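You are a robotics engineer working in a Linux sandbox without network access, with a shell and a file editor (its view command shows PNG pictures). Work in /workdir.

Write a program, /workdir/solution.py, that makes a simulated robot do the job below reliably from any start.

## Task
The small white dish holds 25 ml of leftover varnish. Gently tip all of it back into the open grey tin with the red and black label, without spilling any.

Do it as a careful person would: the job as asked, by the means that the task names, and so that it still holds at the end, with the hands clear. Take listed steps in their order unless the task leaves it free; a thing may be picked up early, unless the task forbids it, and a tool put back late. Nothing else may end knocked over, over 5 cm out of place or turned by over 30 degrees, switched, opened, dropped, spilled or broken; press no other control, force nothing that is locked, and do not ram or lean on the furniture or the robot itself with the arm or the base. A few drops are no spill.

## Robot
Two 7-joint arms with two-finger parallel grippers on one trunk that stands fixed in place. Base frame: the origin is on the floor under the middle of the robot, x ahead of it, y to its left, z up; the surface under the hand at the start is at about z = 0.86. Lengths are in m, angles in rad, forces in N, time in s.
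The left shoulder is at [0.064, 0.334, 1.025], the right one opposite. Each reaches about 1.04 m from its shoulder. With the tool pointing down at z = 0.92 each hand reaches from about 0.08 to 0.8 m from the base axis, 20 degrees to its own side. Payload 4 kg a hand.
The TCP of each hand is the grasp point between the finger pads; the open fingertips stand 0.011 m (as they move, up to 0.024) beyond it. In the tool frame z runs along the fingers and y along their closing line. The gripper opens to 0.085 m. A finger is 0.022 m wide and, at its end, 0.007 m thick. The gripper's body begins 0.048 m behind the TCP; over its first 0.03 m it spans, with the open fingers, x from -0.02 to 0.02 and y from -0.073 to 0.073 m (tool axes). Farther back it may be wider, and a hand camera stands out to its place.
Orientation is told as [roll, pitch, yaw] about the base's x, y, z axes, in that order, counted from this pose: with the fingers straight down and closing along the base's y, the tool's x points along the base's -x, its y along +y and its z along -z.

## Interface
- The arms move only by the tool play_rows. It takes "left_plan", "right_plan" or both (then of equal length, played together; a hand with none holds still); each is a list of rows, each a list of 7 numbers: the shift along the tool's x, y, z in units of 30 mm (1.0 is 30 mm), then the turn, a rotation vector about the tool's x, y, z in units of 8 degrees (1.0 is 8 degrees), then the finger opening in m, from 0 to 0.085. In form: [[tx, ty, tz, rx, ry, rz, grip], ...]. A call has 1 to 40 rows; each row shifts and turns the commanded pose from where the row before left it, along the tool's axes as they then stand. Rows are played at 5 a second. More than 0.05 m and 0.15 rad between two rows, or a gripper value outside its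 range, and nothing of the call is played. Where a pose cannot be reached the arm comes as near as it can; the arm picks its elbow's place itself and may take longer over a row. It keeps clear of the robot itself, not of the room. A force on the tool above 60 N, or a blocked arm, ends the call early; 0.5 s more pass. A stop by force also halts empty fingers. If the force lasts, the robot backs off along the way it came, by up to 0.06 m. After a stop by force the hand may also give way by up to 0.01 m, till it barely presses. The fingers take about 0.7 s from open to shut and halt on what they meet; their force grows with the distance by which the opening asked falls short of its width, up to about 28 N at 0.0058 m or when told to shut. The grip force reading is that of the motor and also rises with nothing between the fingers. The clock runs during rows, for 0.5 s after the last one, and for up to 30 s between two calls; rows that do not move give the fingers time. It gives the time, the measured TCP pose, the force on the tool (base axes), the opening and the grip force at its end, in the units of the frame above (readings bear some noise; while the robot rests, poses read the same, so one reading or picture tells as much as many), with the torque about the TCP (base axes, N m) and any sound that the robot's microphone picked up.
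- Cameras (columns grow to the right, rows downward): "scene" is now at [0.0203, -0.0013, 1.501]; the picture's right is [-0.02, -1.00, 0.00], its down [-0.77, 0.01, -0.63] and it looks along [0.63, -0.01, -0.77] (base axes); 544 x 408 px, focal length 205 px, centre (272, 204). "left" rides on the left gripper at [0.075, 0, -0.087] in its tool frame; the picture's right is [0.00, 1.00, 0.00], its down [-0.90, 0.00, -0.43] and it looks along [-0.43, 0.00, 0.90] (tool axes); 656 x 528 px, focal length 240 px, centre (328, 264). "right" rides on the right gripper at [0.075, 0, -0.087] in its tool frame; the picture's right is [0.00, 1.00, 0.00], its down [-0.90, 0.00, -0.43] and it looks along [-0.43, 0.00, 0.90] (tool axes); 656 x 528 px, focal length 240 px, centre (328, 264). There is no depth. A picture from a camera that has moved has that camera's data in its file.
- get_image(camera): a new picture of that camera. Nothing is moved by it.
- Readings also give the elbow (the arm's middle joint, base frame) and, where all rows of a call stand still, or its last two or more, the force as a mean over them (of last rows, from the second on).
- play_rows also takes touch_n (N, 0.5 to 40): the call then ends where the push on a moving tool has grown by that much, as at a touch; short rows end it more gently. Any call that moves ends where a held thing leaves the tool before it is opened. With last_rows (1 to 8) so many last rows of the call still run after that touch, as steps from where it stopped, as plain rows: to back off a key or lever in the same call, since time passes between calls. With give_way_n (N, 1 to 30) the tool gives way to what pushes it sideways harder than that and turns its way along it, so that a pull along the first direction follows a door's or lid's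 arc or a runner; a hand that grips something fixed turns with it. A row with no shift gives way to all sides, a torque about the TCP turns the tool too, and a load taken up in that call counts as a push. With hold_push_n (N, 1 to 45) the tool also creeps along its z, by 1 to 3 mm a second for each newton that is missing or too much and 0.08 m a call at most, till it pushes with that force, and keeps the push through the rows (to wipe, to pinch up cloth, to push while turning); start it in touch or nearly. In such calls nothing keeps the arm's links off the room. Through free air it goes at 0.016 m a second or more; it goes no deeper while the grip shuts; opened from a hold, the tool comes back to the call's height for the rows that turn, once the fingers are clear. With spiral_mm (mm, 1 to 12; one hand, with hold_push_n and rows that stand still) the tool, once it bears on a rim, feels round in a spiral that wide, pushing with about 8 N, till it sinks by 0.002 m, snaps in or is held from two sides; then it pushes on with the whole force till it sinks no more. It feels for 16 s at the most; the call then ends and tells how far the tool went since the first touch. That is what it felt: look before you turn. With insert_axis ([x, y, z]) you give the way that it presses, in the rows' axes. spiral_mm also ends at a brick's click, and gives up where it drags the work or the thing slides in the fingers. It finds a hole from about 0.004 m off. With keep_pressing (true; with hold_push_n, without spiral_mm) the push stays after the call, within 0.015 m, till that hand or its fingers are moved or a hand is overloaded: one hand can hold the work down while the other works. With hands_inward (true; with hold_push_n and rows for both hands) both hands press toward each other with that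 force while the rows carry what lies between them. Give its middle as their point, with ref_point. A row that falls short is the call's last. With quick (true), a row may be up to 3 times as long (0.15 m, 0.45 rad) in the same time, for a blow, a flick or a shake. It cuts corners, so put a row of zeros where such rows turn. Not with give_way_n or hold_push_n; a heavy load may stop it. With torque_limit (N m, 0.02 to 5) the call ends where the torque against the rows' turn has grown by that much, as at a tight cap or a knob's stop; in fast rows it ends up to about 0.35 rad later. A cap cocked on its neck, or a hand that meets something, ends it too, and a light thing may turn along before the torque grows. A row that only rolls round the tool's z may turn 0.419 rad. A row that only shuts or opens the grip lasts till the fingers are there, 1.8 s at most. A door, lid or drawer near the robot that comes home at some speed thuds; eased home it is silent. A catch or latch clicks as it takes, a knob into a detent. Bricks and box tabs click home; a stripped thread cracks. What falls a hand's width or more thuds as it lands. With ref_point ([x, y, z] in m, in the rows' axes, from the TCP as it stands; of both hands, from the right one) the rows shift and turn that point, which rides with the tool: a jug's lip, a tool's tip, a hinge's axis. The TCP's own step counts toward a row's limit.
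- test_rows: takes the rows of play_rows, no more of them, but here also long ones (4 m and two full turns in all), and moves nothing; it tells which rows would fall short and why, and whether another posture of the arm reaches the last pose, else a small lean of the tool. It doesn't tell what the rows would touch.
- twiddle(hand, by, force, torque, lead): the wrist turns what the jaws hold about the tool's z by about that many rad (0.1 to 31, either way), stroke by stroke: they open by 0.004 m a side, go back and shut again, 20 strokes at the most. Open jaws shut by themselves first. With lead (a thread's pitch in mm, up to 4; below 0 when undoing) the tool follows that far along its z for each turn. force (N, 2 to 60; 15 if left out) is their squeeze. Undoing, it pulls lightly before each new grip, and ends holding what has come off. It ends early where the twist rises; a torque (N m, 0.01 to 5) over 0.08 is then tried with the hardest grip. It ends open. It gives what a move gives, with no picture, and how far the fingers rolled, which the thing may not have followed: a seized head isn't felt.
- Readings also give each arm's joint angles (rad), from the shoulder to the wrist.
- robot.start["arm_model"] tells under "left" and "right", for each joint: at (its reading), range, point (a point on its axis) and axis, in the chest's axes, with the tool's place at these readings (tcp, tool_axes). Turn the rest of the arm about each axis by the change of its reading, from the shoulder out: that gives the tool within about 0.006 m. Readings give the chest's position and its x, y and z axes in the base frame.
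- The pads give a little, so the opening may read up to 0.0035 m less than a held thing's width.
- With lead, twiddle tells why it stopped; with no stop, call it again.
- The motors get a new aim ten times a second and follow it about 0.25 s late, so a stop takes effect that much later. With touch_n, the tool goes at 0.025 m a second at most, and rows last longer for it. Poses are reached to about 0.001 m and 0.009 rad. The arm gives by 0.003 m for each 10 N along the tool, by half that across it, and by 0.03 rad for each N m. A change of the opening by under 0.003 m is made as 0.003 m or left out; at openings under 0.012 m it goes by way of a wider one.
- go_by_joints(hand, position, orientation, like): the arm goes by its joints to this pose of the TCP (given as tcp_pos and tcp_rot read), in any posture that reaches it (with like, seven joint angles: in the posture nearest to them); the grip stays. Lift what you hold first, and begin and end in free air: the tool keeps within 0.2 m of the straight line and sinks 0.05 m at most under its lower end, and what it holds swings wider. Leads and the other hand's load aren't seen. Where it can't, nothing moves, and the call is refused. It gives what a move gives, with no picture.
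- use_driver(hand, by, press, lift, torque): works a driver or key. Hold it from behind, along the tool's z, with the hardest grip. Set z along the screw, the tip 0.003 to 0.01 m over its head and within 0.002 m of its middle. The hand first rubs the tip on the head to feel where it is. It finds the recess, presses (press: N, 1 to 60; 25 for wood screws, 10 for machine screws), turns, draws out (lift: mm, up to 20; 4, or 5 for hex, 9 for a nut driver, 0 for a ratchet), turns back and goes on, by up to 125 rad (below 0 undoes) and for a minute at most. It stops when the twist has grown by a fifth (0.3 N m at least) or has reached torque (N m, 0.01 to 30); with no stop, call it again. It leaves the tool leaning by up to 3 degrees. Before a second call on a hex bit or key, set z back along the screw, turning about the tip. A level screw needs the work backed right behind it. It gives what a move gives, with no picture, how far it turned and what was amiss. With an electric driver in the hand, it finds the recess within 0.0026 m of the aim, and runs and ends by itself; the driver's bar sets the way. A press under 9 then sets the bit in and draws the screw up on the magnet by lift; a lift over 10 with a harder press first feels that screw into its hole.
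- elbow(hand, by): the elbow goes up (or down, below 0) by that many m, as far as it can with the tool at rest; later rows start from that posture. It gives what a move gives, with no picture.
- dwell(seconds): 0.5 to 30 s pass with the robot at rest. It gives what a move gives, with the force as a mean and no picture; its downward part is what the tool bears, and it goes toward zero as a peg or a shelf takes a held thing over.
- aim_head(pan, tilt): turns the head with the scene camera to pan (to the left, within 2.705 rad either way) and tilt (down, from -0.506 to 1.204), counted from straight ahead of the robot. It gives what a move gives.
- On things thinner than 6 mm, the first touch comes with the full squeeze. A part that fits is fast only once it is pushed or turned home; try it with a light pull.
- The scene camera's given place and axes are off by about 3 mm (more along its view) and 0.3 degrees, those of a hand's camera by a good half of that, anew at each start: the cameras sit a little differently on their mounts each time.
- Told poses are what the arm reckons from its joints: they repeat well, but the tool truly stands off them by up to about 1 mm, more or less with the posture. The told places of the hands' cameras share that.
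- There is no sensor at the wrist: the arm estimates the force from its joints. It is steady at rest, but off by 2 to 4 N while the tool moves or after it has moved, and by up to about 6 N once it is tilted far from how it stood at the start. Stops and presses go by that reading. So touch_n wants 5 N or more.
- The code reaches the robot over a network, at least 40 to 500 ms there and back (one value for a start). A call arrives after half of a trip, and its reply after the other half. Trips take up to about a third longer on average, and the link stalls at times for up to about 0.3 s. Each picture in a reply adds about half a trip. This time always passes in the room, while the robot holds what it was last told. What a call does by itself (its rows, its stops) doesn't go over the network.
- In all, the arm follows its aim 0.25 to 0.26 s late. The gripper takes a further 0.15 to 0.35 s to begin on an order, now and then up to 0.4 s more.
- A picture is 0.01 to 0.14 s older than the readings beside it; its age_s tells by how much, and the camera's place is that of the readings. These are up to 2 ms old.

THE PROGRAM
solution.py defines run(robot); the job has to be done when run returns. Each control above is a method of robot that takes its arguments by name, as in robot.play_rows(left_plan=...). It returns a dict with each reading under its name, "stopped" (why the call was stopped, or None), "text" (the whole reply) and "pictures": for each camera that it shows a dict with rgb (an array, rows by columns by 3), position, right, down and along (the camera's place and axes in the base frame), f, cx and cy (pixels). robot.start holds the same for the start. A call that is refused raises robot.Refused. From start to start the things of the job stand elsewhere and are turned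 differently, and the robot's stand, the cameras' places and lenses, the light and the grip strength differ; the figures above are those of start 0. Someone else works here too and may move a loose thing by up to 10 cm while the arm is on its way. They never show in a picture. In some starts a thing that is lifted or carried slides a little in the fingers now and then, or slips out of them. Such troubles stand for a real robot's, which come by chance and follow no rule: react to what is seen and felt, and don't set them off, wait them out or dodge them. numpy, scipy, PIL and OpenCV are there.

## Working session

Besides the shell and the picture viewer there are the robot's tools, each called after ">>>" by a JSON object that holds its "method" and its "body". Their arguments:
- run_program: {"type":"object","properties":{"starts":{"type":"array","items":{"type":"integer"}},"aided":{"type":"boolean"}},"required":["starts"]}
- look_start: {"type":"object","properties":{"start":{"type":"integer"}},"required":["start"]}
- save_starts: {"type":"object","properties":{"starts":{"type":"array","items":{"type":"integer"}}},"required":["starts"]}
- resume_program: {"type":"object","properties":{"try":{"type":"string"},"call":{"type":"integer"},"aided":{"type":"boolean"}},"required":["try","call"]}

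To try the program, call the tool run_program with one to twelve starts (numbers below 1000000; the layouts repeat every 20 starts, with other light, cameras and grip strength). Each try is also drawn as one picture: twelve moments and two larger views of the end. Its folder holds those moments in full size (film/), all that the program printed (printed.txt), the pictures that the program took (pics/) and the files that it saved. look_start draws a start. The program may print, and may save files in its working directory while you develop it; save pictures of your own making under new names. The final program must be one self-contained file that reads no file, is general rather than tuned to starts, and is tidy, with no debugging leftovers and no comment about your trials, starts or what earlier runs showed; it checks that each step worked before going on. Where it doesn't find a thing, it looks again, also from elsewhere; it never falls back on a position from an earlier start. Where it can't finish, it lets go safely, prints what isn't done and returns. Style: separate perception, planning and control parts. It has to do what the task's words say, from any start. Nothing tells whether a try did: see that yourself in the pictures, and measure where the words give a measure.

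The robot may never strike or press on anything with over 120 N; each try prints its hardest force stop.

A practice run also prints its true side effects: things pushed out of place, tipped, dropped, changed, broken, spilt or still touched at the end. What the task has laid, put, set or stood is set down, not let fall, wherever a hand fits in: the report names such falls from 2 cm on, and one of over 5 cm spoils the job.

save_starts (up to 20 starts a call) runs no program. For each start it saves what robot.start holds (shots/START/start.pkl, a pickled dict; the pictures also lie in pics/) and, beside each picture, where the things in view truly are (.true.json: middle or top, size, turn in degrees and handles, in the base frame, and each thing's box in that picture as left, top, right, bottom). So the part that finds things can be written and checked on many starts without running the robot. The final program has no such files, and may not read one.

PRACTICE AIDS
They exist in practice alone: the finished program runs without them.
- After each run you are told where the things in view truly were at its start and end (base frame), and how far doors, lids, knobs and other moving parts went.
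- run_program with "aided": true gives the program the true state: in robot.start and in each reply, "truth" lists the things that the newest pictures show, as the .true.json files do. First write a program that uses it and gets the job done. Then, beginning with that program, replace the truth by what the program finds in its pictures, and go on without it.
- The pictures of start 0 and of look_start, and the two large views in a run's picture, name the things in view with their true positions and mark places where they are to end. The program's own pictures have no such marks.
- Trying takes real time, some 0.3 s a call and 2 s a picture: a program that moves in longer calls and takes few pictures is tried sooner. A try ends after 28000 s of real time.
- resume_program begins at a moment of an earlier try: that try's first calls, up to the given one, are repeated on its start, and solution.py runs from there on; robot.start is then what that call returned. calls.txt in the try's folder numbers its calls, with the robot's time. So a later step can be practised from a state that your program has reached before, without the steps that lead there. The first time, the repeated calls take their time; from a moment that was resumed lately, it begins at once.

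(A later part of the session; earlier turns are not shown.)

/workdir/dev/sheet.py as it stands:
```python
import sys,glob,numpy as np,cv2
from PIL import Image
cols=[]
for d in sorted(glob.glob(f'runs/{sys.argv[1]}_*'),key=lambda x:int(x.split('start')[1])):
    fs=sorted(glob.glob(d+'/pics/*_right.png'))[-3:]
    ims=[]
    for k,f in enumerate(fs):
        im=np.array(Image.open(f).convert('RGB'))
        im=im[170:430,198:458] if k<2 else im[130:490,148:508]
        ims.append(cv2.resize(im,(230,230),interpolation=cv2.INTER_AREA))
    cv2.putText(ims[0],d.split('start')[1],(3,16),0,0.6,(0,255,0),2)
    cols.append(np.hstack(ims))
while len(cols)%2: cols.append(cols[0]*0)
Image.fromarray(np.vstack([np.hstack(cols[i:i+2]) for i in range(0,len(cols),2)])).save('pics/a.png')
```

View /workdir/pics/a.png

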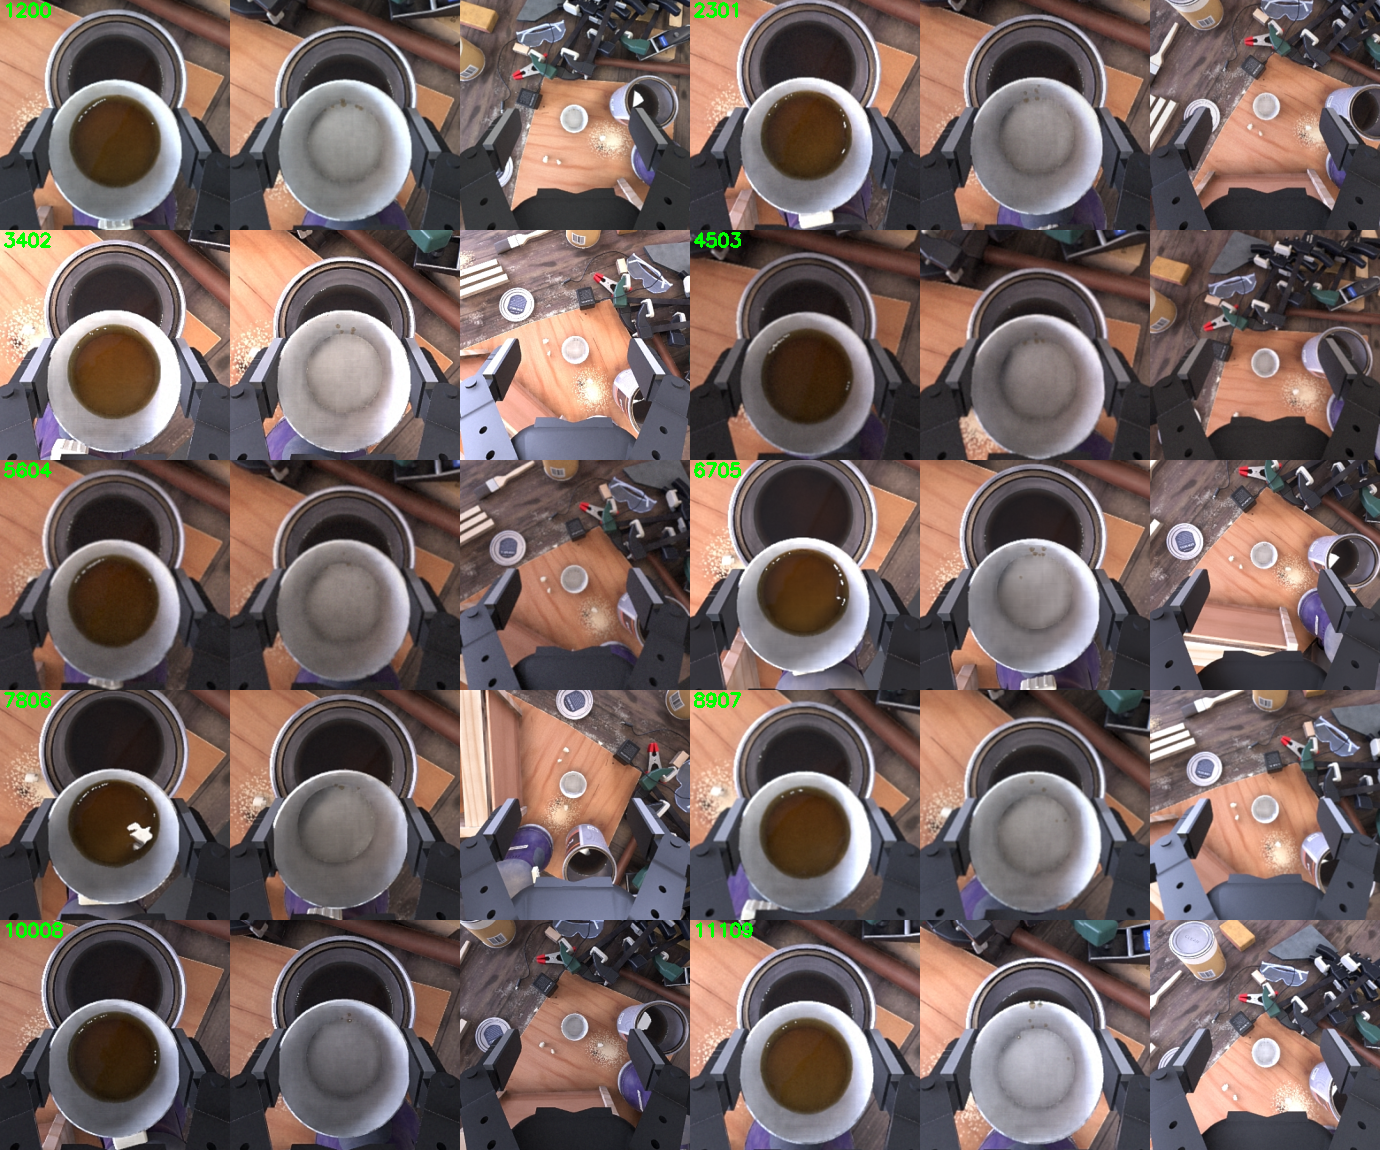

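>>> {"method": "run_program", "body": {"starts": [20210,31311,42412,53513,64614,75715,86816,97917,108018,219119]}}

```text
start 20210: the program ran to its end; ended at 138 s after 70 calls; force stops 0; side effects: none; picture: runs/027_start20210/film.png
truly, at the start (base frame, m): glue dish middle [0.561, -0.056, 0.881], turned -142.0 degrees; polyurethane tin middle [0.407, -0.121, 0.926], turned -137.0 degrees; sander switch middle [0.357, -0.029, 0.999], slid to -0.004 (shut -0.004, open 0.004); speed dial middle [0.288, 0.053, 1.012], turned to 100.0 degrees (shut 0.0, open 200.0); clamp trigger middle [0.363, -0.379, 0.942], turned to -0.0 degrees (shut 0.0, open 22.0); clamp trigger middle [0.451, -0.363, 0.948], turned to -0.0 degrees (shut 0.0, open 22.0); block plane middle [0.35, -0.297, 0.926], turned 33.0 degrees; green-jawed bar clamp middle [0.395, -0.406, 0.904], turned 70.0 degrees; clamp release lever middle [0.396, -0.382, 0.931], turned to -0.0 degrees (shut 0.0, open 14.0); clamp release lever middle [0.485, -0.356, 0.948], turned to -0.0 degrees (shut 0.0, open 14.0); orbital sander middle [0.305, 0.031, 0.951], turned 128.0 degrees; cardboard box lid middle [0.357, -0.3, 0.904], turned to -0.0 degrees (shut 0.0, open 150.0); sliding jaw middle [0.489, -0.393, 0.953], slid to -0.0 (shut -0.04, open 0.15); sliding jaw middle [0.387, -0.418, 0.927], slid to -0.0 (shut -0.05, open 0.14); beer caddy middle [0.442, 0.256, 0.942], turned 32.0 degrees; black-jawed bar clamp middle [0.45, -0.383, 0.915], turned 60.0 degrees
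truly, at the end (base frame, m): glue dish middle [0.562, -0.056, 0.881], turned -143.0 degrees; polyurethane tin middle [0.407, -0.121, 0.926], turned -137.0 degrees; glue cap middle [0.497, 0.572, 1.097], turned 28.0 degrees; sander switch middle [0.357, -0.029, 0.999], slid to -0.004 (shut -0.004, open 0.004); black-jawed bar clamp middle [0.541, -0.331, 0.945], turned 79.0 degrees; green-jawed bar clamp middle [0.604, -0.309, 0.913], turned 68.0 degrees; mains adapter middle [0.682, -0.097, 0.88], turned 82.0 degrees; black-jawed bar clamp middle [0.552, -0.308, 0.895], turned 79.0 degrees; wood shaving middle [0.468, -0.024, 0.871], turned 120.0 degrees; wood shaving middle [0.569, 0.054, 0.869], turned -130.0 degrees; wood shaving middle [0.603, 0.052, 0.871], turned 175.0 degrees; spring clamp handle middle [0.68, -0.161, 0.869], turned to -0.0 degrees (shut 0.0, open 34.0); orbital sander middle [0.305, 0.031, 0.951], turned 128.0 degrees; speed dial middle [0.288, 0.053, 1.012], turned to 100.0 degrees (shut 0.0, open 200.0); black-jawed bar clamp middle [0.45, -0.383, 0.915], turned 60.0 degrees; spring clamp middle [0.698, -0.183, 0.869], turned -145.0 degrees
truly, parts that move: sander switch slides from -4 (shut) to 4 (open) mm: -4 at the start, -4 to -4 on the way, -4 at the end; speed dial turns from 0 (shut) to 200 (open) degrees: 100 at the start, 100 to 100 on the way, 100 at the end; clamp trigger turns from 0 (shut) to 22 (open) degrees: -0 at the start, -0 to -0 on the way, -0 at the end; clamp trigger turns from 0 (shut) to 22 (open) degrees: -0 at the start, -0 to -0 on the way, -0 at the end; clamp release lever turns from 0 (shut) to 14 (open) degrees: -0 at the start, -0 to -0 on the way, -0 at the end; clamp release lever turns from 0 (shut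) to 14 (open) degrees: -0 at the start, -0 to -0 on the way, -0 at the end; cardboard box lid turns from 0 (shut) to 150 (open) degrees: -0 at the start, -0 to -0 on the way, -0 at the end; sliding jaw slides from -40 (shut) to 150 (open) mm: -0 at the start, -0 to -0 on the way, 0 at the end
Trouble: dish and tin were not both seen from above.
Done: the varnish is in the tin and the dish stands in its place.

start 31311: the program ran to its end; ended at 118 s after 49 calls; force stops 0; side effects: none; picture: runs/027_start31311/film.png
truly, at the start (base frame, m): glue dish middle [0.521, -0.056, 0.881], turned 140.0 degrees; polyurethane tin middle [0.357, -0.121, 0.926], turned -137.0 degrees; speed dial middle [0.238, 0.053, 1.012], turned to 100.0 degrees (shut 0.0, open 200.0); sander switch middle [0.307, -0.03, 0.999], slid to -0.004 (shut -0.004, open 0.004); orbital sander middle [0.255, 0.031, 0.951], turned 128.0 degrees; green-jawed bar clamp middle [0.345, -0.406, 0.904], turned 70.0 degrees; beer caddy middle [0.392, 0.256, 0.942], turned 32.0 degrees; block plane middle [0.3, -0.297, 0.926], turned 33.0 degrees; black-jawed bar clamp middle [0.4, -0.383, 0.915], turned 60.0 degrees; clamp trigger middle [0.401, -0.363, 0.948], turned to -0.0 degrees (shut 0.0, open 22.0); cardboard box lid middle [0.307, -0.3, 0.904], turned to -0.0 degrees (shut 0.0, open 150.0); black-jawed bar clamp middle [0.49, -0.331, 0.945], turned 79.0 degrees; clamp trigger middle [0.313, -0.379, 0.942], turned to -0.0 degrees (shut 0.0, open 22.0); clamp release lever middle [0.435, -0.357, 0.948], turned to -0.0 degrees (shut 0.0, open 14.0); claw hammer middle [0.346, -0.249, 0.872], turned 4.0 degrees; dust box middle [0.209, 0.09, 0.912], turned 128.0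 degrees
truly, at the end (base frame, m): glue dish middle [0.521, -0.054, 0.881], turned 140.0 degrees; polyurethane tin middle [0.357, -0.121, 0.926], turned -137.0 degrees; sander switch middle [0.307, -0.03, 0.999], slid to -0.004 (shut -0.004, open 0.004); black-jawed bar clamp middle [0.491, -0.331, 0.945], turned 79.0 degrees; green-jawed bar clamp middle [0.554, -0.309, 0.913], turned 68.0 degrees; mains adapter middle [0.632, -0.097, 0.88], turned 82.0 degrees; black-jawed bar clamp middle [0.502, -0.309, 0.895], turned 79.0 degrees; wood shaving middle [0.418, -0.025, 0.871], turned 120.0 degrees; wood shaving middle [0.553, 0.052, 0.871], turned 175.0 degrees; wood shaving middle [0.519, 0.053, 0.869], turned -130.0 degrees; spring clamp handle middle [0.63, -0.161, 0.869], turned to -0.0 degrees (shut 0.0, open 34.0); speed dial middle [0.238, 0.053, 1.012], turned to 100.0 degrees (shut 0.0, open 200.0); orbital sander middle [0.255, 0.031, 0.951], turned 128.0 degrees; beer caddy middle [0.392, 0.256, 0.942], turned 32.0 degrees; black-jawed bar clamp middle [0.4, -0.383, 0.915], turned 60.0 degrees; adapter lead middle [0.661, -0.205, 0.886]
truly, parts that move: speed dial turns from 0 (shut) to 200 (open) degrees: 100 at the start, 100 to 100 on the way, 100 at the end; sander switch slides from -4 (shut) to 4 (open) mm: -4 at the start, -4 to -4 on the way, -4 at the end; clamp trigger turns from 0 (shut) to 22 (open) degrees: -0 at the start, -0 to -0 on the way, -0 at the end; cardboard box lid turns from 0 (shut) to 150 (open) degrees: -0 at the start, -0 to -0 on the way, -0 at the end; clamp trigger turns from 0 (shut) to 22 (open) degrees: -0 at the start, -0 to -0 on the way, -0 at the end; clamp release lever turns from 0 (shut) to 14 (open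) degrees: -0 at the start, -0 to -0 on the way, -0 at the end; clamp release lever turns from 0 (shut) to 14 (open) degrees: -0 at the start, -0 to -0 on the way, -0 at the end; clamp release lever turns from 0 (shut) to 14 (open) degrees: -0 at the start, -0 to -0 on the way, -0 at the end
Done: the varnish is in the tin and the dish stands in its place.

start 42412: the program ran to its end; ended at 124 s after 49 calls; force stops 0; side effects: none; picture: runs/027_start42412/film.png
truly, at the start (base frame, m): glue dish middle [0.576, -0.076, 0.881], turned -76.0 degrees; polyurethane tin middle [0.407, -0.171, 0.926], turned -137.0 degrees; speed dial middle [0.288, 0.003, 1.012], turned to 100.0 degrees (shut 0.0, open 200.0); sander switch middle [0.357, -0.08, 0.999], slid to -0.004 (shut -0.004, open 0.004); orbital sander middle [0.305, -0.019, 0.951], turned 128.0 degrees; beer caddy middle [0.442, 0.206, 0.942], turned 32.0 degrees; dust box middle [0.259, 0.04, 0.912], turned 128.0 degrees; sanding pad middle [0.325, -0.045, 0.872], turned to 0.0 degrees (shut 0.0, open 360.0); plywood work board middle [0.474, 0.05, 0.863], turned 90.0 degrees; block plane middle [0.35, -0.347, 0.926], turned 33.0 degrees; green-jawed bar clamp middle [0.395, -0.456, 0.904], turned 70.0 degrees; wood shaving middle [0.468, -0.075, 0.871], turned 120.0 degrees; cardboard box lid middle [0.357, -0.35, 0.904], turned to -0.0 degrees (shut 0.0, open 150.0); clamp trigger middle [0.363, -0.429, 0.942], turned to -0.0 degrees (shut 0.0, open 22.0); clamp trigger middle [0.451, -0.413, 0.948], turned to -0.0 degrees (shut 0.0, open 22.0); clamp release lever middle [0.396, -0.432, 0.931], turned to -0.0 degrees (shut 0.0, open 14.0)
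truly, at the end (base frame, m): glue dish middle [0.576, -0.075, 0.881], turned -76.0 degrees; polyurethane tin middle [0.407, -0.171, 0.926], turned -137.0 degrees; glue cap middle [0.497, 0.522, 1.097], turned 28.0 degrees; sander switch middle [0.357, -0.08, 0.999], slid to -0.004 (shut -0.004, open 0.004); wood shaving middle [0.603, 0.002, 0.871], turned 175.0 degrees; wood shaving middle [0.569, 0.003, 0.869], turned -130.0 degrees; mains adapter middle [0.682, -0.147, 0.88], turned 82.0 degrees; wood shaving middle [0.468, -0.075, 0.871], turned 120.0 degrees; wood shaving middle [0.666, -0.068, 0.863], turned -20.0 degrees; black-jawed bar clamp middle [0.541, -0.381, 0.945], turned 79.0 degrees; green-jawed bar clamp middle [0.604, -0.359, 0.913], turned 68.0 degrees; black-jawed bar clamp middle [0.552, -0.359, 0.895], turned 79.0 degrees; spring clamp handle middle [0.68, -0.211, 0.869], turned to -0.0 degrees (shut 0.0, open 34.0); plywood work board middle [0.474, 0.05, 0.863], turned 90.0 degrees; barrel plug middle [0.747, -0.104, 0.864], turned 100.0 degrees; orbital sander middle [0.305, -0.019, 0.951], turned 128.0 degrees
truly, parts that move: speed dial turns from 0 (shut) to 200 (open) degrees: 100 at the start, 100 to 100 on the way, 100 at the end; sander switch slides from -4 (shut) to 4 (open) mm: -4 at the start, -4 to -4 on the way, -4 at the end; sanding pad turns from 0 (shut) to 360 (open) degrees: 0 at the start, 0 to 0 on the way, 0 at the end; cardboard box lid turns from 0 (shut) to 150 (open) degrees: -0 at the start, -0 to -0 on the way, -0 at the end; clamp trigger turns from 0 (shut) to 22 (open) degrees: -0 at the start, -0 to -0 on the way, -0 at the end; clamp trigger turns from 0 (shut) to 22 (open) degrees: -0 at the start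, -0 to -0 on the way, -0 at the end; clamp release lever turns from 0 (shut) to 14 (open) degrees: -0 at the start, -0 to -0 on the way, -0 at the end; clamp trigger turns from 0 (shut) to 22 (open) degrees: -0 at the start, -0 to -0 on the way, -0 at the end
Done: the varnish is in the tin and the dish stands in its place.

start 53513: the program ran to its end; ended at 114 s after 49 calls; force stops 0; side effects: none; picture: runs/027_start53513/film.png
truly, at the start (base frame, m): glue dish middle [0.491, -0.068, 0.881], turned 114.0 degrees; polyurethane tin middle [0.357, -0.121, 0.926], turned -137.0 degrees; sander switch middle [0.307, -0.03, 0.999], slid to -0.004 (shut -0.004, open 0.004); clamp trigger middle [0.401, -0.363, 0.948], turned to -0.0 degrees (shut 0.0, open 22.0); clamp release lever middle [0.435, -0.357, 0.948], turned to -0.0 degrees (shut 0.0, open 14.0); green-jawed bar clamp middle [0.345, -0.406, 0.904], turned 70.0 degrees; black-jawed bar clamp middle [0.4, -0.383, 0.915], turned 60.0 degrees; sliding jaw middle [0.439, -0.394, 0.953], slid to -0.0 (shut -0.04, open 0.15); clamp trigger middle [0.313, -0.379, 0.942], turned to -0.0 degrees (shut 0.0, open 22.0); speed dial middle [0.238, 0.053, 1.012], turned to 100.0 degrees (shut 0.0, open 200.0); clamp trigger middle [0.46, -0.323, 0.925], turned to -0.0 degrees (shut 0.0, open 22.0); clamp release lever middle [0.346, -0.382, 0.931], turned to -0.0 degrees (shut 0.0, open 14.0); block plane middle [0.3, -0.297, 0.926], turned 33.0 degrees; black-jawed bar clamp middle [0.49, -0.331, 0.945], turned 79.0 degrees; cardboard box lid middle [0.307, -0.3, 0.904], turned to -0.0 degrees (shut 0.0, open 150.0); clamp release lever middle [0.495, -0.323, 0.92], turned to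 -0.0 degrees (shut 0.0, open 14.0)
truly, at the end (base frame, m): glue dish middle [0.49, -0.069, 0.881], turned 118.0 degrees; polyurethane tin middle [0.357, -0.121, 0.926], turned -137.0 degrees; sander switch middle [0.307, -0.03, 0.999], slid to -0.004 (shut -0.004, open 0.004); black-jawed bar clamp middle [0.491, -0.331, 0.945], turned 79.0 degrees; green-jawed bar clamp middle [0.554, -0.309, 0.913], turned 68.0 degrees; wood shaving middle [0.418, -0.025, 0.871], turned 120.0 degrees; black-jawed bar clamp middle [0.502, -0.309, 0.895], turned 79.0 degrees; mains adapter middle [0.632, -0.097, 0.88], turned 82.0 degrees; speed dial middle [0.238, 0.053, 1.012], turned to 100.0 degrees (shut 0.0, open 200.0); orbital sander middle [0.255, 0.031, 0.951], turned 128.0 degrees; wood shaving middle [0.553, 0.052, 0.871], turned 175.0 degrees; black-jawed bar clamp middle [0.4, -0.383, 0.915], turned 60.0 degrees; bottle cap middle [0.706, 0.451, 1.09], turned -23.0 degrees; bottle cap middle [0.717, 0.385, 1.09], turned -70.0 degrees; beer caddy middle [0.392, 0.256, 0.942], turned 32.0 degrees; spring clamp handle middle [0.63, -0.161, 0.869], turned to -0.0 degrees (shut 0.0, open 34.0)
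truly, parts that move: sander switch slides from -4 (shut) to 4 (open) mm: -4 at the start, -4 to -4 on the way, -4 at the end; clamp trigger turns from 0 (shut) to 22 (open) degrees: -0 at the start, -0 to -0 on the way, -0 at the end; clamp release lever turns from 0 (shut) to 14 (open) degrees: -0 at the start, -0 to -0 on the way, -0 at the end; sliding jaw slides from -40 (shut) to 150 (open) mm: -0 at the start, -0 to -0 on the way, 0 at the end; clamp trigger turns from 0 (shut) to 22 (open) degrees: -0 at the start, -0 to -0 on the way, -0 at the end; speed dial turns from 0 (shut) to 200 (open) degrees: 100 at the start, 100 to 100 on the way, 100 at the end; clamp trigger turns from 0 (shut) to 22 (open) degrees: -0 at the start, -0 to -0 on the way, -0 at the end; clamp release lever turns from 0 (shut) to 14 (open) degrees: -0 at the start, -0 to -0 on the way, -0 at the end
Done: the varnish is in the tin and the dish stands in its place.

start 64614: the program ran to its end; ended at 114 s after 51 calls; force stops 0; side effects: none; picture: runs/027_start64614/film.png
truly, at the start (base frame, m): glue dish middle [0.533, -0.037, 0.881], turned -109.0 degrees; polyurethane tin middle [0.357, -0.121, 0.926], turned -137.0 degrees; speed dial middle [0.238, 0.053, 1.012], turned to 100.0 degrees (shut 0.0, open 200.0); sander switch middle [0.307, -0.029, 0.999], slid to -0.004 (shut -0.004, open 0.004); beer caddy middle [0.392, 0.256, 0.942], turned 32.0 degrees; orbital sander middle [0.255, 0.031, 0.951], turned 128.0 degrees; block plane middle [0.3, -0.297, 0.926], turned 33.0 degrees; green-jawed bar clamp middle [0.345, -0.406, 0.904], turned 70.0 degrees; dust box middle [0.209, 0.09, 0.912], turned 128.0 degrees; clamp trigger middle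 [0.313, -0.379, 0.942], turned to -0.0 degrees (shut 0.0, open 22.0); clamp trigger middle [0.401, -0.363, 0.948], turned to -0.0 degrees (shut 0.0, open 22.0); cardboard box lid middle [0.307, -0.3, 0.904], turned to -0.0 degrees (shut 0.0, open 150.0); clamp release lever middle [0.435, -0.356, 0.948], turned to -0.0 degrees (shut 0.0, open 14.0); black-jawed bar clamp middle [0.4, -0.383, 0.915], turned 60.0 degrees; plywood work board middle [0.424, 0.1, 0.863], turned 90.0 degrees; clamp release lever middle [0.346, -0.382, 0.931], turned to -0.0 degrees (shut 0.0, open 14.0)
truly, at the end (base frame, m): glue dish middle [0.53, -0.039, 0.881], turned -112.0 degrees; polyurethane tin middle [0.357, -0.121, 0.926], turned -137.0 degrees; sander switch middle [0.307, -0.029, 0.999], slid to -0.004 (shut -0.004, open 0.004); black-jawed bar clamp middle [0.491, -0.331, 0.945], turned 79.0 degrees; mains adapter middle [0.632, -0.097, 0.88], turned 82.0 degrees; green-jawed bar clamp middle [0.554, -0.309, 0.913], turned 68.0 degrees; wood shaving middle [0.553, 0.052, 0.871], turned 175.0 degrees; wood shaving middle [0.519, 0.054, 0.869], turned -130.0 degrees; wood shaving middle [0.418, -0.024, 0.871], turned 120.0 degrees; black-jawed bar clamp middle [0.502, -0.308, 0.895], turned 79.0 degrees; bottle cap middle [0.717, 0.385, 1.09], turned -70.0 degrees; spring clamp handle middle [0.63, -0.161, 0.869], turned to -0.0 degrees (shut 0.0, open 34.0); beer caddy middle [0.392, 0.256, 0.942], turned 32.0 degrees; barrel plug middle [0.697, -0.054, 0.864], turned 100.0 degrees; speed dial middle [0.238, 0.053, 1.012], turned to 100.0 degrees (shut 0.0, open 200.0); wood glue bottle middle [0.447, 0.572, 0.974], turned 28.0 degrees
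truly, parts that move: speed dial turns from 0 (shut) to 200 (open) degrees: 100 at the start, 100 to 100 on the way, 100 at the end; sander switch slides from -4 (shut) to 4 (open) mm: -4 at the start, -4 to -4 on the way, -4 at the end; clamp trigger turns from 0 (shut) to 22 (open) degrees: -0 at the start, -0 to -0 on the way, -0 at the end; clamp trigger turns from 0 (shut) to 22 (open) degrees: -0 at the start, -0 to -0 on the way, -0 at the end; cardboard box lid turns from 0 (shut) to 150 (open) degrees: -0 at the start, -0 to -0 on the way, -0 at the end; clamp release lever turns from 0 (shut) to 14 (open) degrees: -0 at the start, -0 to -0 on the way, -0 at the end; clamp release lever turns from 0 (shut) to 14 (open) degrees: -0 at the start, -0 to -0 on the way, -0 at the end; sliding jaw slides from -40 (shut) to 150 (open) mm: -0 at the start, -0 to -0 on the way, 0 at the end
Done: the varnish is in the tin and the dish stands in its place.

start 75715: the program ran to its end; ended at 120 s after 49 calls; force stops 0; side effects: none; picture: runs/027_start75715/film.png
truly, at the start (base frame, m): glue dish middle [0.545, -0.059, 0.881], turned 160.0 degrees; polyurethane tin middle [0.407, -0.121, 0.926], turned -137.0 degrees; speed dial middle [0.288, 0.053, 1.012], turned to 100.0 degrees (shut 0.0, open 200.0); sander switch middle [0.357, -0.03, 0.999], slid to -0.004 (shut -0.004, open 0.004); orbital sander middle [0.305, 0.031, 0.951], turned 128.0 degrees; block plane middle [0.35, -0.297, 0.926], turned 33.0 degrees; green-jawed bar clamp middle [0.395, -0.406, 0.904], turned 70.0 degrees; cardboard box lid middle [0.357, -0.3, 0.904], turned to -0.0 degrees (shut 0.0, open 150.0); clamp trigger middle [0.363, -0.379, 0.942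], turned to -0.0 degrees (shut 0.0, open 22.0); beer caddy middle [0.442, 0.256, 0.942], turned 32.0 degrees; dust box middle [0.259, 0.09, 0.912], turned 128.0 degrees; clamp trigger middle [0.451, -0.363, 0.948], turned to -0.0 degrees (shut 0.0, open 22.0); black-jawed bar clamp middle [0.45, -0.383, 0.915], turned 60.0 degrees; claw hammer middle [0.396, -0.249, 0.872], turned 4.0 degrees; clamp release lever middle [0.396, -0.382, 0.931], turned to -0.0 degrees (shut 0.0, open 14.0); clamp release lever middle [0.485, -0.357, 0.948], turned to -0.0 degrees (shut 0.0, open 14.0)
truly, at the end (base frame, m): glue dish middle [0.546, -0.058, 0.881], turned 160.0 degrees; polyurethane tin middle [0.407, -0.121, 0.926], turned -137.0 degrees; glue cap middle [0.497, 0.572, 1.097], turned 28.0 degrees; sander switch middle [0.357, -0.03, 0.999], slid to -0.004 (shut -0.004, open 0.004); black-jawed bar clamp middle [0.541, -0.331, 0.945], turned 79.0 degrees; green-jawed bar clamp middle [0.604, -0.309, 0.913], turned 68.0 degrees; wood shaving middle [0.468, -0.025, 0.871], turned 120.0 degrees; black-jawed bar clamp middle [0.552, -0.309, 0.895], turned 79.0 degrees; mains adapter middle [0.682, -0.097, 0.88], turned 82.0 degrees; speed dial middle [0.288, 0.053, 1.012], turned to 100.0 degrees (shut 0.0, open 200.0); wood shaving middle [0.603, 0.052, 0.871], turned 175.0 degrees; orbital sander middle [0.305, 0.031, 0.951], turned 128.0 degrees; black-jawed bar clamp middle [0.45, -0.383, 0.915], turned 60.0 degrees; beer caddy middle [0.442, 0.256, 0.942], turned 32.0 degrees; spring clamp handle middle [0.68, -0.161, 0.869], turned to -0.0 degrees (shut 0.0, open 34.0); wood glue bottle middle [0.497, 0.572, 0.974], turned 28.0 degrees
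truly, parts that move: speed dial turns from 0 (shut) to 200 (open) degrees: 100 at the start, 100 to 100 on the way, 100 at the end; sander switch slides from -4 (shut) to 4 (open) mm: -4 at the start, -4 to -4 on the way, -4 at the end; cardboard box lid turns from 0 (shut) to 150 (open) degrees: -0 at the start, -0 to -0 on the way, -0 at the end; clamp trigger turns from 0 (shut) to 22 (open) degrees: -0 at the start, -0 to -0 on the way, -0 at the end; clamp trigger turns from 0 (shut) to 22 (open) degrees: -0 at the start, -0 to -0 on the way, -0 at the end; clamp release lever turns from 0 (shut) to 14 (open) degrees: -0 at the start, -0 to -0 on the way, -0 at the end; clamp release lever turns from 0 (shut) to 14 (open) degrees: -0 at the start, -0 to -0 on the way, -0 at the end; clamp release lever turns from 0 (shut) to 14 (open) degrees: -0 at the start, -0 to -0 on the way, -0 at the end
Done: the varnish is in the tin and the dish stands in its place.

start 86816: the program ran to its end; ended at 193 s after 84 calls; force stops 0; side effects: none; picture: runs/027_start86816/film.png
truly, at the start (base frame, m): glue dish middle [0.519, -0.036, 0.881], turned 63.0 degrees; polyurethane tin middle [0.357, -0.121, 0.926], turned -137.0 degrees; sander switch middle [0.307, -0.029, 0.999], slid to -0.004 (shut -0.004, open 0.004); speed dial middle [0.238, 0.053, 1.012], turned to 100.0 degrees (shut 0.0, open 200.0); beer caddy middle [0.392, 0.256, 0.942], turned 32.0 degrees; orbital sander middle [0.255, 0.031, 0.951], turned 128.0 degrees; wood shaving middle [0.418, -0.024, 0.871], turned 120.0 degrees; plywood work board middle [0.424, 0.1, 0.863], turned 90.0 degrees; wood shaving middle [0.553, 0.052, 0.871], turned 175.0 degrees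; green-jawed bar clamp middle [0.345, -0.406, 0.904], turned 70.0 degrees; block plane middle [0.3, -0.297, 0.926], turned 33.0 degrees; clamp trigger middle [0.401, -0.363, 0.948], turned to -0.0 degrees (shut 0.0, open 22.0); clamp trigger middle [0.313, -0.379, 0.942], turned to -0.0 degrees (shut 0.0, open 22.0); clamp release lever middle [0.435, -0.356, 0.948], turned to -0.0 degrees (shut 0.0, open 14.0); cardboard box lid middle [0.307, -0.3, 0.904], turned to -0.0 degrees (shut 0.0, open 150.0); black-jawed bar clamp middle [0.4, -0.383, 0.915], turned 60.0 degrees
truly, at the end (base frame, m): glue dish middle [0.523, -0.04, 0.881], turned 59.0 degrees; polyurethane tin middle [0.357, -0.121, 0.926], turned -137.0 degrees; sander switch middle [0.307, -0.029, 0.999], slid to -0.004 (shut -0.004, open 0.004); black-jawed bar clamp middle [0.491, -0.331, 0.945], turned 79.0 degrees; green-jawed bar clamp middle [0.554, -0.309, 0.913], turned 68.0 degrees; mains adapter middle [0.632, -0.097, 0.88], turned 82.0 degrees; wood shaving middle [0.553, 0.052, 0.871], turned 175.0 degrees; wood shaving middle [0.519, 0.054, 0.869], turned -130.0 degrees; wood shaving middle [0.418, -0.024, 0.871], turned 120.0 degrees; black-jawed bar clamp middle [0.502, -0.308, 0.895], turned 79.0 degrees; bottle cap middle [0.706, 0.452, 1.09], turned -23.0 degrees; bottle cap middle [0.717, 0.385, 1.09], turned -70.0 degrees; spring clamp handle middle [0.63, -0.161, 0.869], turned to -0.0 degrees (shut 0.0, open 34.0); speed dial middle [0.238, 0.053, 1.012], turned to 100.0 degrees (shut 0.0, open 200.0); beer caddy middle [0.392, 0.256, 0.942], turned 32.0 degrees; orbital sander middle [0.255, 0.031, 0.951], turned 128.0 degrees
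truly, parts that move: sander switch slides from -4 (shut) to 4 (open) mm: -4 at the start, -4 to -4 on the way, -4 at the end; speed dial turns from 0 (shut) to 200 (open) degrees: 100 at the start, 100 to 100 on the way, 100 at the end; clamp trigger turns from 0 (shut) to 22 (open) degrees: -0 at the start, -0 to -0 on the way, -0 at the end; clamp trigger turns from 0 (shut) to 22 (open) degrees: -0 at the start, -0 to -0 on the way, -0 at the end; clamp release lever turns from 0 (shut) to 14 (open) degrees: -0 at the start, -0 to -0 on the way, -0 at the end; cardboard box lid turns from 0 (shut) to 150 (open) degrees: -0 at the start, -0 to -0 on the way, -0 at the end; clamp release lever turns from 0 (shut) to 14 (open) degrees: -0 at the start, -0 to -0 on the way, -0 at the end; clamp release lever turns from 0 (shut) to 14 (open) degrees: -0 at the start, -0 to -0 on the way, -0 at the end
Trouble: the dish has slid in the fingers.
Done: the varnish is in the tin and the dish stands in its place.

start 97917: the program ran to its end; ended at 119 s after 49 calls; force stops 0; side effects: none; picture: runs/027_start97917/film.png
truly, at the start (base frame, m): glue dish middle [0.527, -0.023, 0.881], turned 45.0 degrees; polyurethane tin middle [0.357, -0.121, 0.926], turned -137.0 degrees; sander switch middle [0.307, -0.03, 0.999], slid to -0.004 (shut -0.004, open 0.004); speed dial middle [0.238, 0.053, 1.012], turned to 100.0 degrees (shut 0.0, open 200.0); green-jawed bar clamp middle [0.345, -0.406, 0.904], turned 70.0 degrees; block plane middle [0.3, -0.297, 0.926], turned 33.0 degrees; orbital sander middle [0.255, 0.031, 0.951], turned 128.0 degrees; black-jawed bar clamp middle [0.4, -0.383, 0.915], turned 60.0 degrees; beer caddy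 middle [0.392, 0.256, 0.942], turned 32.0 degrees; black-jawed bar clamp middle [0.49, -0.331, 0.945], turned 79.0 degrees; clamp trigger middle [0.401, -0.363, 0.948], turned to -0.0 degrees (shut 0.0, open 22.0); cardboard box lid middle [0.307, -0.3, 0.904], turned to -0.0 degrees (shut 0.0, open 150.0); clamp release lever middle [0.435, -0.357, 0.948], turned to -0.0 degrees (shut 0.0, open 14.0); clamp trigger middle [0.313, -0.379, 0.942], turned to -0.0 degrees (shut 0.0, open 22.0); claw hammer middle [0.346, -0.249, 0.872], turned 4.0 degrees; clamp trigger middle [0.46, -0.323, 0.925], turned to -0.0 degrees (shut 0.0, open 22.0)
truly, at the end (base frame, m): glue dish middle [0.528, -0.022, 0.881], turned 46.0 degrees; polyurethane tin middle [0.357, -0.121, 0.926], turned -137.0 degrees; wood shaving middle [0.553, 0.052, 0.871], turned 175.0 degrees; wood shaving middle [0.519, 0.053, 0.869], turned -130.0 degrees; sander switch middle [0.307, -0.03, 0.999], slid to -0.004 (shut -0.004, open 0.004); mains adapter middle [0.632, -0.097, 0.88], turned 82.0 degrees; wood shaving middle [0.616, -0.018, 0.863], turned -20.0 degrees; wood shaving middle [0.418, -0.025, 0.871], turned 120.0 degrees; black-jawed bar clamp middle [0.491, -0.331, 0.945], turned 79.0 degrees; green-jawed bar clamp middle [0.554, -0.309, 0.913], turned 68.0 degrees; black-jawed bar clamp middle [0.502, -0.309, 0.895], turned 79.0 degrees; spring clamp handle middle [0.63, -0.161, 0.869], turned to -0.0 degrees (shut 0.0, open 34.0); barrel plug middle [0.697, -0.054, 0.864], turned 100.0 degrees; plywood work board middle [0.424, 0.1, 0.863], turned 90.0 degrees; orbital sander middle [0.255, 0.031, 0.951], turned 128.0 degrees; spring clamp middle [0.648, -0.184, 0.869], turned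 -146.0 degrees
truly, parts that move: sander switch slides from -4 (shut) to 4 (open) mm: -4 at the start, -4 to -4 on the way, -4 at the end; speed dial turns from 0 (shut) to 200 (open) degrees: 100 at the start, 100 to 100 on the way, 100 at the end; clamp trigger turns from 0 (shut) to 22 (open) degrees: -0 at the start, -0 to -0 on the way, -0 at the end; cardboard box lid turns from 0 (shut) to 150 (open) degrees: -0 at the start, -0 to -0 on the way, -0 at the end; clamp release lever turns from 0 (shut) to 14 (open) degrees: -0 at the start, -0 to -0 on the way, -0 at the end; clamp trigger turns from 0 (shut) to 22 (open) degrees: -0 at the start, -0 to -0 on the way, -0 at the end; clamp trigger turns from 0 (shut) to 22 (open) degrees: -0 at the start, -0 to -0 on the way, -0 at the end; clamp release lever turns from 0 (shut) to 14 (open) degrees: -0 at the start, -0 to -0 on the way, -0 at the end
Done: the varnish is in the tin and the dish stands in its place.

start 108018: the program ran to its end; ended at 109 s after 49 calls; force stops 0; side effects: none; picture: runs/027_start108018/film.png
truly, at the start (base frame, m): glue dish middle [0.495, -0.071, 0.881], turned -157.0 degrees; polyurethane tin middle [0.357, -0.121, 0.926], turned -137.0 degrees; sander switch middle [0.307, -0.03, 0.999], slid to -0.004 (shut -0.004, open 0.004); speed dial middle [0.238, 0.053, 1.012], turned to 100.0 degrees (shut 0.0, open 200.0); beer caddy middle [0.392, 0.256, 0.942], turned 32.0 degrees; orbital sander middle [0.255, 0.031, 0.951], turned 128.0 degrees; wood shaving middle [0.418, -0.025, 0.871], turned 120.0 degrees; block plane middle [0.3, -0.297, 0.926], turned 33.0 degrees; green-jawed bar clamp middle [0.345, -0.406, 0.904], turned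 70.0 degrees; wood shaving middle [0.553, 0.052, 0.871], turned 175.0 degrees; plywood work board middle [0.424, 0.1, 0.863], turned 90.0 degrees; clamp trigger middle [0.401, -0.363, 0.948], turned to -0.0 degrees (shut 0.0, open 22.0); clamp trigger middle [0.313, -0.379, 0.942], turned to -0.0 degrees (shut 0.0, open 22.0); cardboard box lid middle [0.307, -0.3, 0.904], turned to -0.0 degrees (shut 0.0, open 150.0); clamp release lever middle [0.435, -0.357, 0.948], turned to -0.0 degrees (shut 0.0, open 14.0); black-jawed bar clamp middle [0.4, -0.383, 0.915], turned 60.0 degrees
truly, at the end (base frame, m): glue dish middle [0.495, -0.072, 0.881], turned -157.0 degrees; polyurethane tin middle [0.357, -0.121, 0.926], turned -137.0 degrees; glue cap middle [0.447, 0.572, 1.097], turned 28.0 degrees; sander switch middle [0.307, -0.03, 0.999], slid to -0.004 (shut -0.004, open 0.004); black-jawed bar clamp middle [0.491, -0.331, 0.945], turned 79.0 degrees; green-jawed bar clamp middle [0.554, -0.309, 0.913], turned 68.0 degrees; black-jawed bar clamp middle [0.502, -0.309, 0.895], turned 79.0 degrees; wood shaving middle [0.418, -0.025, 0.871], turned 120.0 degrees; mains adapter middle [0.632, -0.097, 0.88], turned 82.0 degrees; speed dial middle [0.238, 0.053, 1.012], turned to 100.0 degrees (shut 0.0, open 200.0); wood shaving middle [0.553, 0.052, 0.871], turned 175.0 degrees; black-jawed bar clamp middle [0.4, -0.383, 0.915], turned 60.0 degrees; orbital sander middle [0.255, 0.031, 0.951], turned 128.0 degrees; bottle cap middle [0.706, 0.451, 1.09], turned -23.0 degrees; bottle cap middle [0.717, 0.385, 1.09], turned -70.0 degrees; spring clamp handle middle [0.63, -0.161, 0.869], turned to -0.0 degrees (shut 0.0, open 34.0)
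truly, parts that move: sander switch slides from -4 (shut) to 4 (open) mm: -4 at the start, -4 to -4 on the way, -4 at the end; speed dial turns from 0 (shut) to 200 (open) degrees: 100 at the start, 100 to 100 on the way, 100 at the end; clamp trigger turns from 0 (shut) to 22 (open) degrees: -0 at the start, -0 to -0 on the way, -0 at the end; clamp trigger turns from 0 (shut) to 22 (open) degrees: -0 at the start, -0 to -0 on the way, -0 at the end; cardboard box lid turns from 0 (shut) to 150 (open) degrees: -0 at the start, -0 to -0 on the way, -0 at the end; clamp release lever turns from 0 (shut) to 14 (open) degrees: -0 at the start, -0 to -0 on the way, -0 at the end; clamp release lever turns from 0 (shut) to 14 (open) degrees: -0 at the start, -0 to -0 on the way, -0 at the end; clamp release lever turns from 0 (shut) to 14 (open) degrees: -0 at the start, -0 to -0 on the way, -0 at the end
Done: the varnish is in the tin and the dish stands in its place.

start 219119: the program ran to its end; ended at 111 s after 49 calls; force stops 0; side effects: none; picture: runs/027_start219119/film.png
truly, at the start (base frame, m): glue dish middle [0.514, -0.055, 0.881], turned 101.0 degrees; polyurethane tin middle [0.357, -0.121, 0.926], turned -137.0 degrees; clamp trigger middle [0.401, -0.363, 0.948], turned to -0.0 degrees (shut 0.0, open 22.0); clamp release lever middle [0.435, -0.357, 0.948], turned to -0.0 degrees (shut 0.0, open 14.0); green-jawed bar clamp middle [0.345, -0.406, 0.904], turned 70.0 degrees; sander switch middle [0.307, -0.03, 0.999], slid to -0.004 (shut -0.004, open 0.004); black-jawed bar clamp middle [0.4, -0.383, 0.915], turned 60.0 degrees; sliding jaw middle [0.439, -0.394, 0.953], slid to -0.0 (shut -0.04, open 0.15);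 clamp trigger middle [0.313, -0.379, 0.942], turned to -0.0 degrees (shut 0.0, open 22.0); clamp trigger middle [0.46, -0.323, 0.925], turned to -0.0 degrees (shut 0.0, open 22.0); clamp release lever middle [0.346, -0.382, 0.931], turned to -0.0 degrees (shut 0.0, open 14.0); block plane middle [0.3, -0.297, 0.926], turned 33.0 degrees; black-jawed bar clamp middle [0.49, -0.331, 0.945], turned 79.0 degrees; speed dial middle [0.238, 0.053, 1.012], turned to 100.0 degrees (shut 0.0, open 200.0); cardboard box lid middle [0.307, -0.3, 0.904], turned to -0.0 degrees (shut 0.0, open 150.0); clamp release lever middle [0.495, -0.323, 0.92], turned to -0.0 degrees (shut 0.0, open 14.0)
truly, at the end (base frame, m): glue dish middle [0.514, -0.054, 0.881], turned 102.0 degrees; polyurethane tin middle [0.357, -0.121, 0.926], turned -137.0 degrees; glue cap middle [0.447, 0.572, 1.097], turned 28.0 degrees; sander switch middle [0.307, -0.03, 0.999], slid to -0.004 (shut -0.004, open 0.004); black-jawed bar clamp middle [0.491, -0.331, 0.945], turned 79.0 degrees; green-jawed bar clamp middle [0.554, -0.309, 0.913], turned 68.0 degrees; mains adapter middle [0.632, -0.097, 0.88], turned 82.0 degrees; black-jawed bar clamp middle [0.502, -0.309, 0.895], turned 79.0 degrees; wood shaving middle [0.418, -0.025, 0.871], turned 120.0 degrees; wood shaving middle [0.553, 0.052, 0.871], turned 175.0 degrees; wood shaving middle [0.519, 0.053, 0.869], turned -130.0 degrees; bottle cap middle [0.706, 0.451, 1.09], turned -23.0 degrees; bottle cap middle [0.717, 0.385, 1.09], turned -70.0 degrees; speed dial middle [0.238, 0.053, 1.012], turned to 100.0 degrees (shut 0.0, open 200.0); spring clamp handle middle [0.63, -0.161, 0.869], turned to -0.0 degrees (shut 0.0, open 34.0); orbital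 sander middle [0.255, 0.031, 0.951], turned 128.0 degrees
truly, parts that move: clamp trigger turns from 0 (shut) to 22 (open) degrees: -0 at the start, -0 to -0 on the way, -0 at the end; clamp release lever turns from 0 (shut) to 14 (open) degrees: -0 at the start, -0 to -0 on the way, -0 at the end; sander switch slides from -4 (shut) to 4 (open) mm: -4 at the start, -4 to -4 on the way, -4 at the end; sliding jaw slides from -40 (shut) to 150 (open) mm: -0 at the start, -0 to -0 on the way, 0 at the end; clamp trigger turns from 0 (shut) to 22 (open) degrees: -0 at the start, -0 to -0 on the way, -0 at the end; clamp trigger turns from 0 (shut) to 22 (open) degrees: -0 at the start, -0 to -0 on the way, -0 at the end; clamp release lever turns from 0 (shut) to 14 (open) degrees: -0 at the start, -0 to -0 on the way, -0 at the end; speed dial turns from 0 (shut) to 200 (open) degrees: 100 at the start, 100 to 100 on the way, 100 at the end
Done: the varnish is in the tin and the dish stands in its place.
```

```bash
cd /workdir && python3 dev/sheet.py 027; md5sum solution.py
```

```text
c2f23251ebc8292dd9a76d3125fa1a2b  solution.py
```

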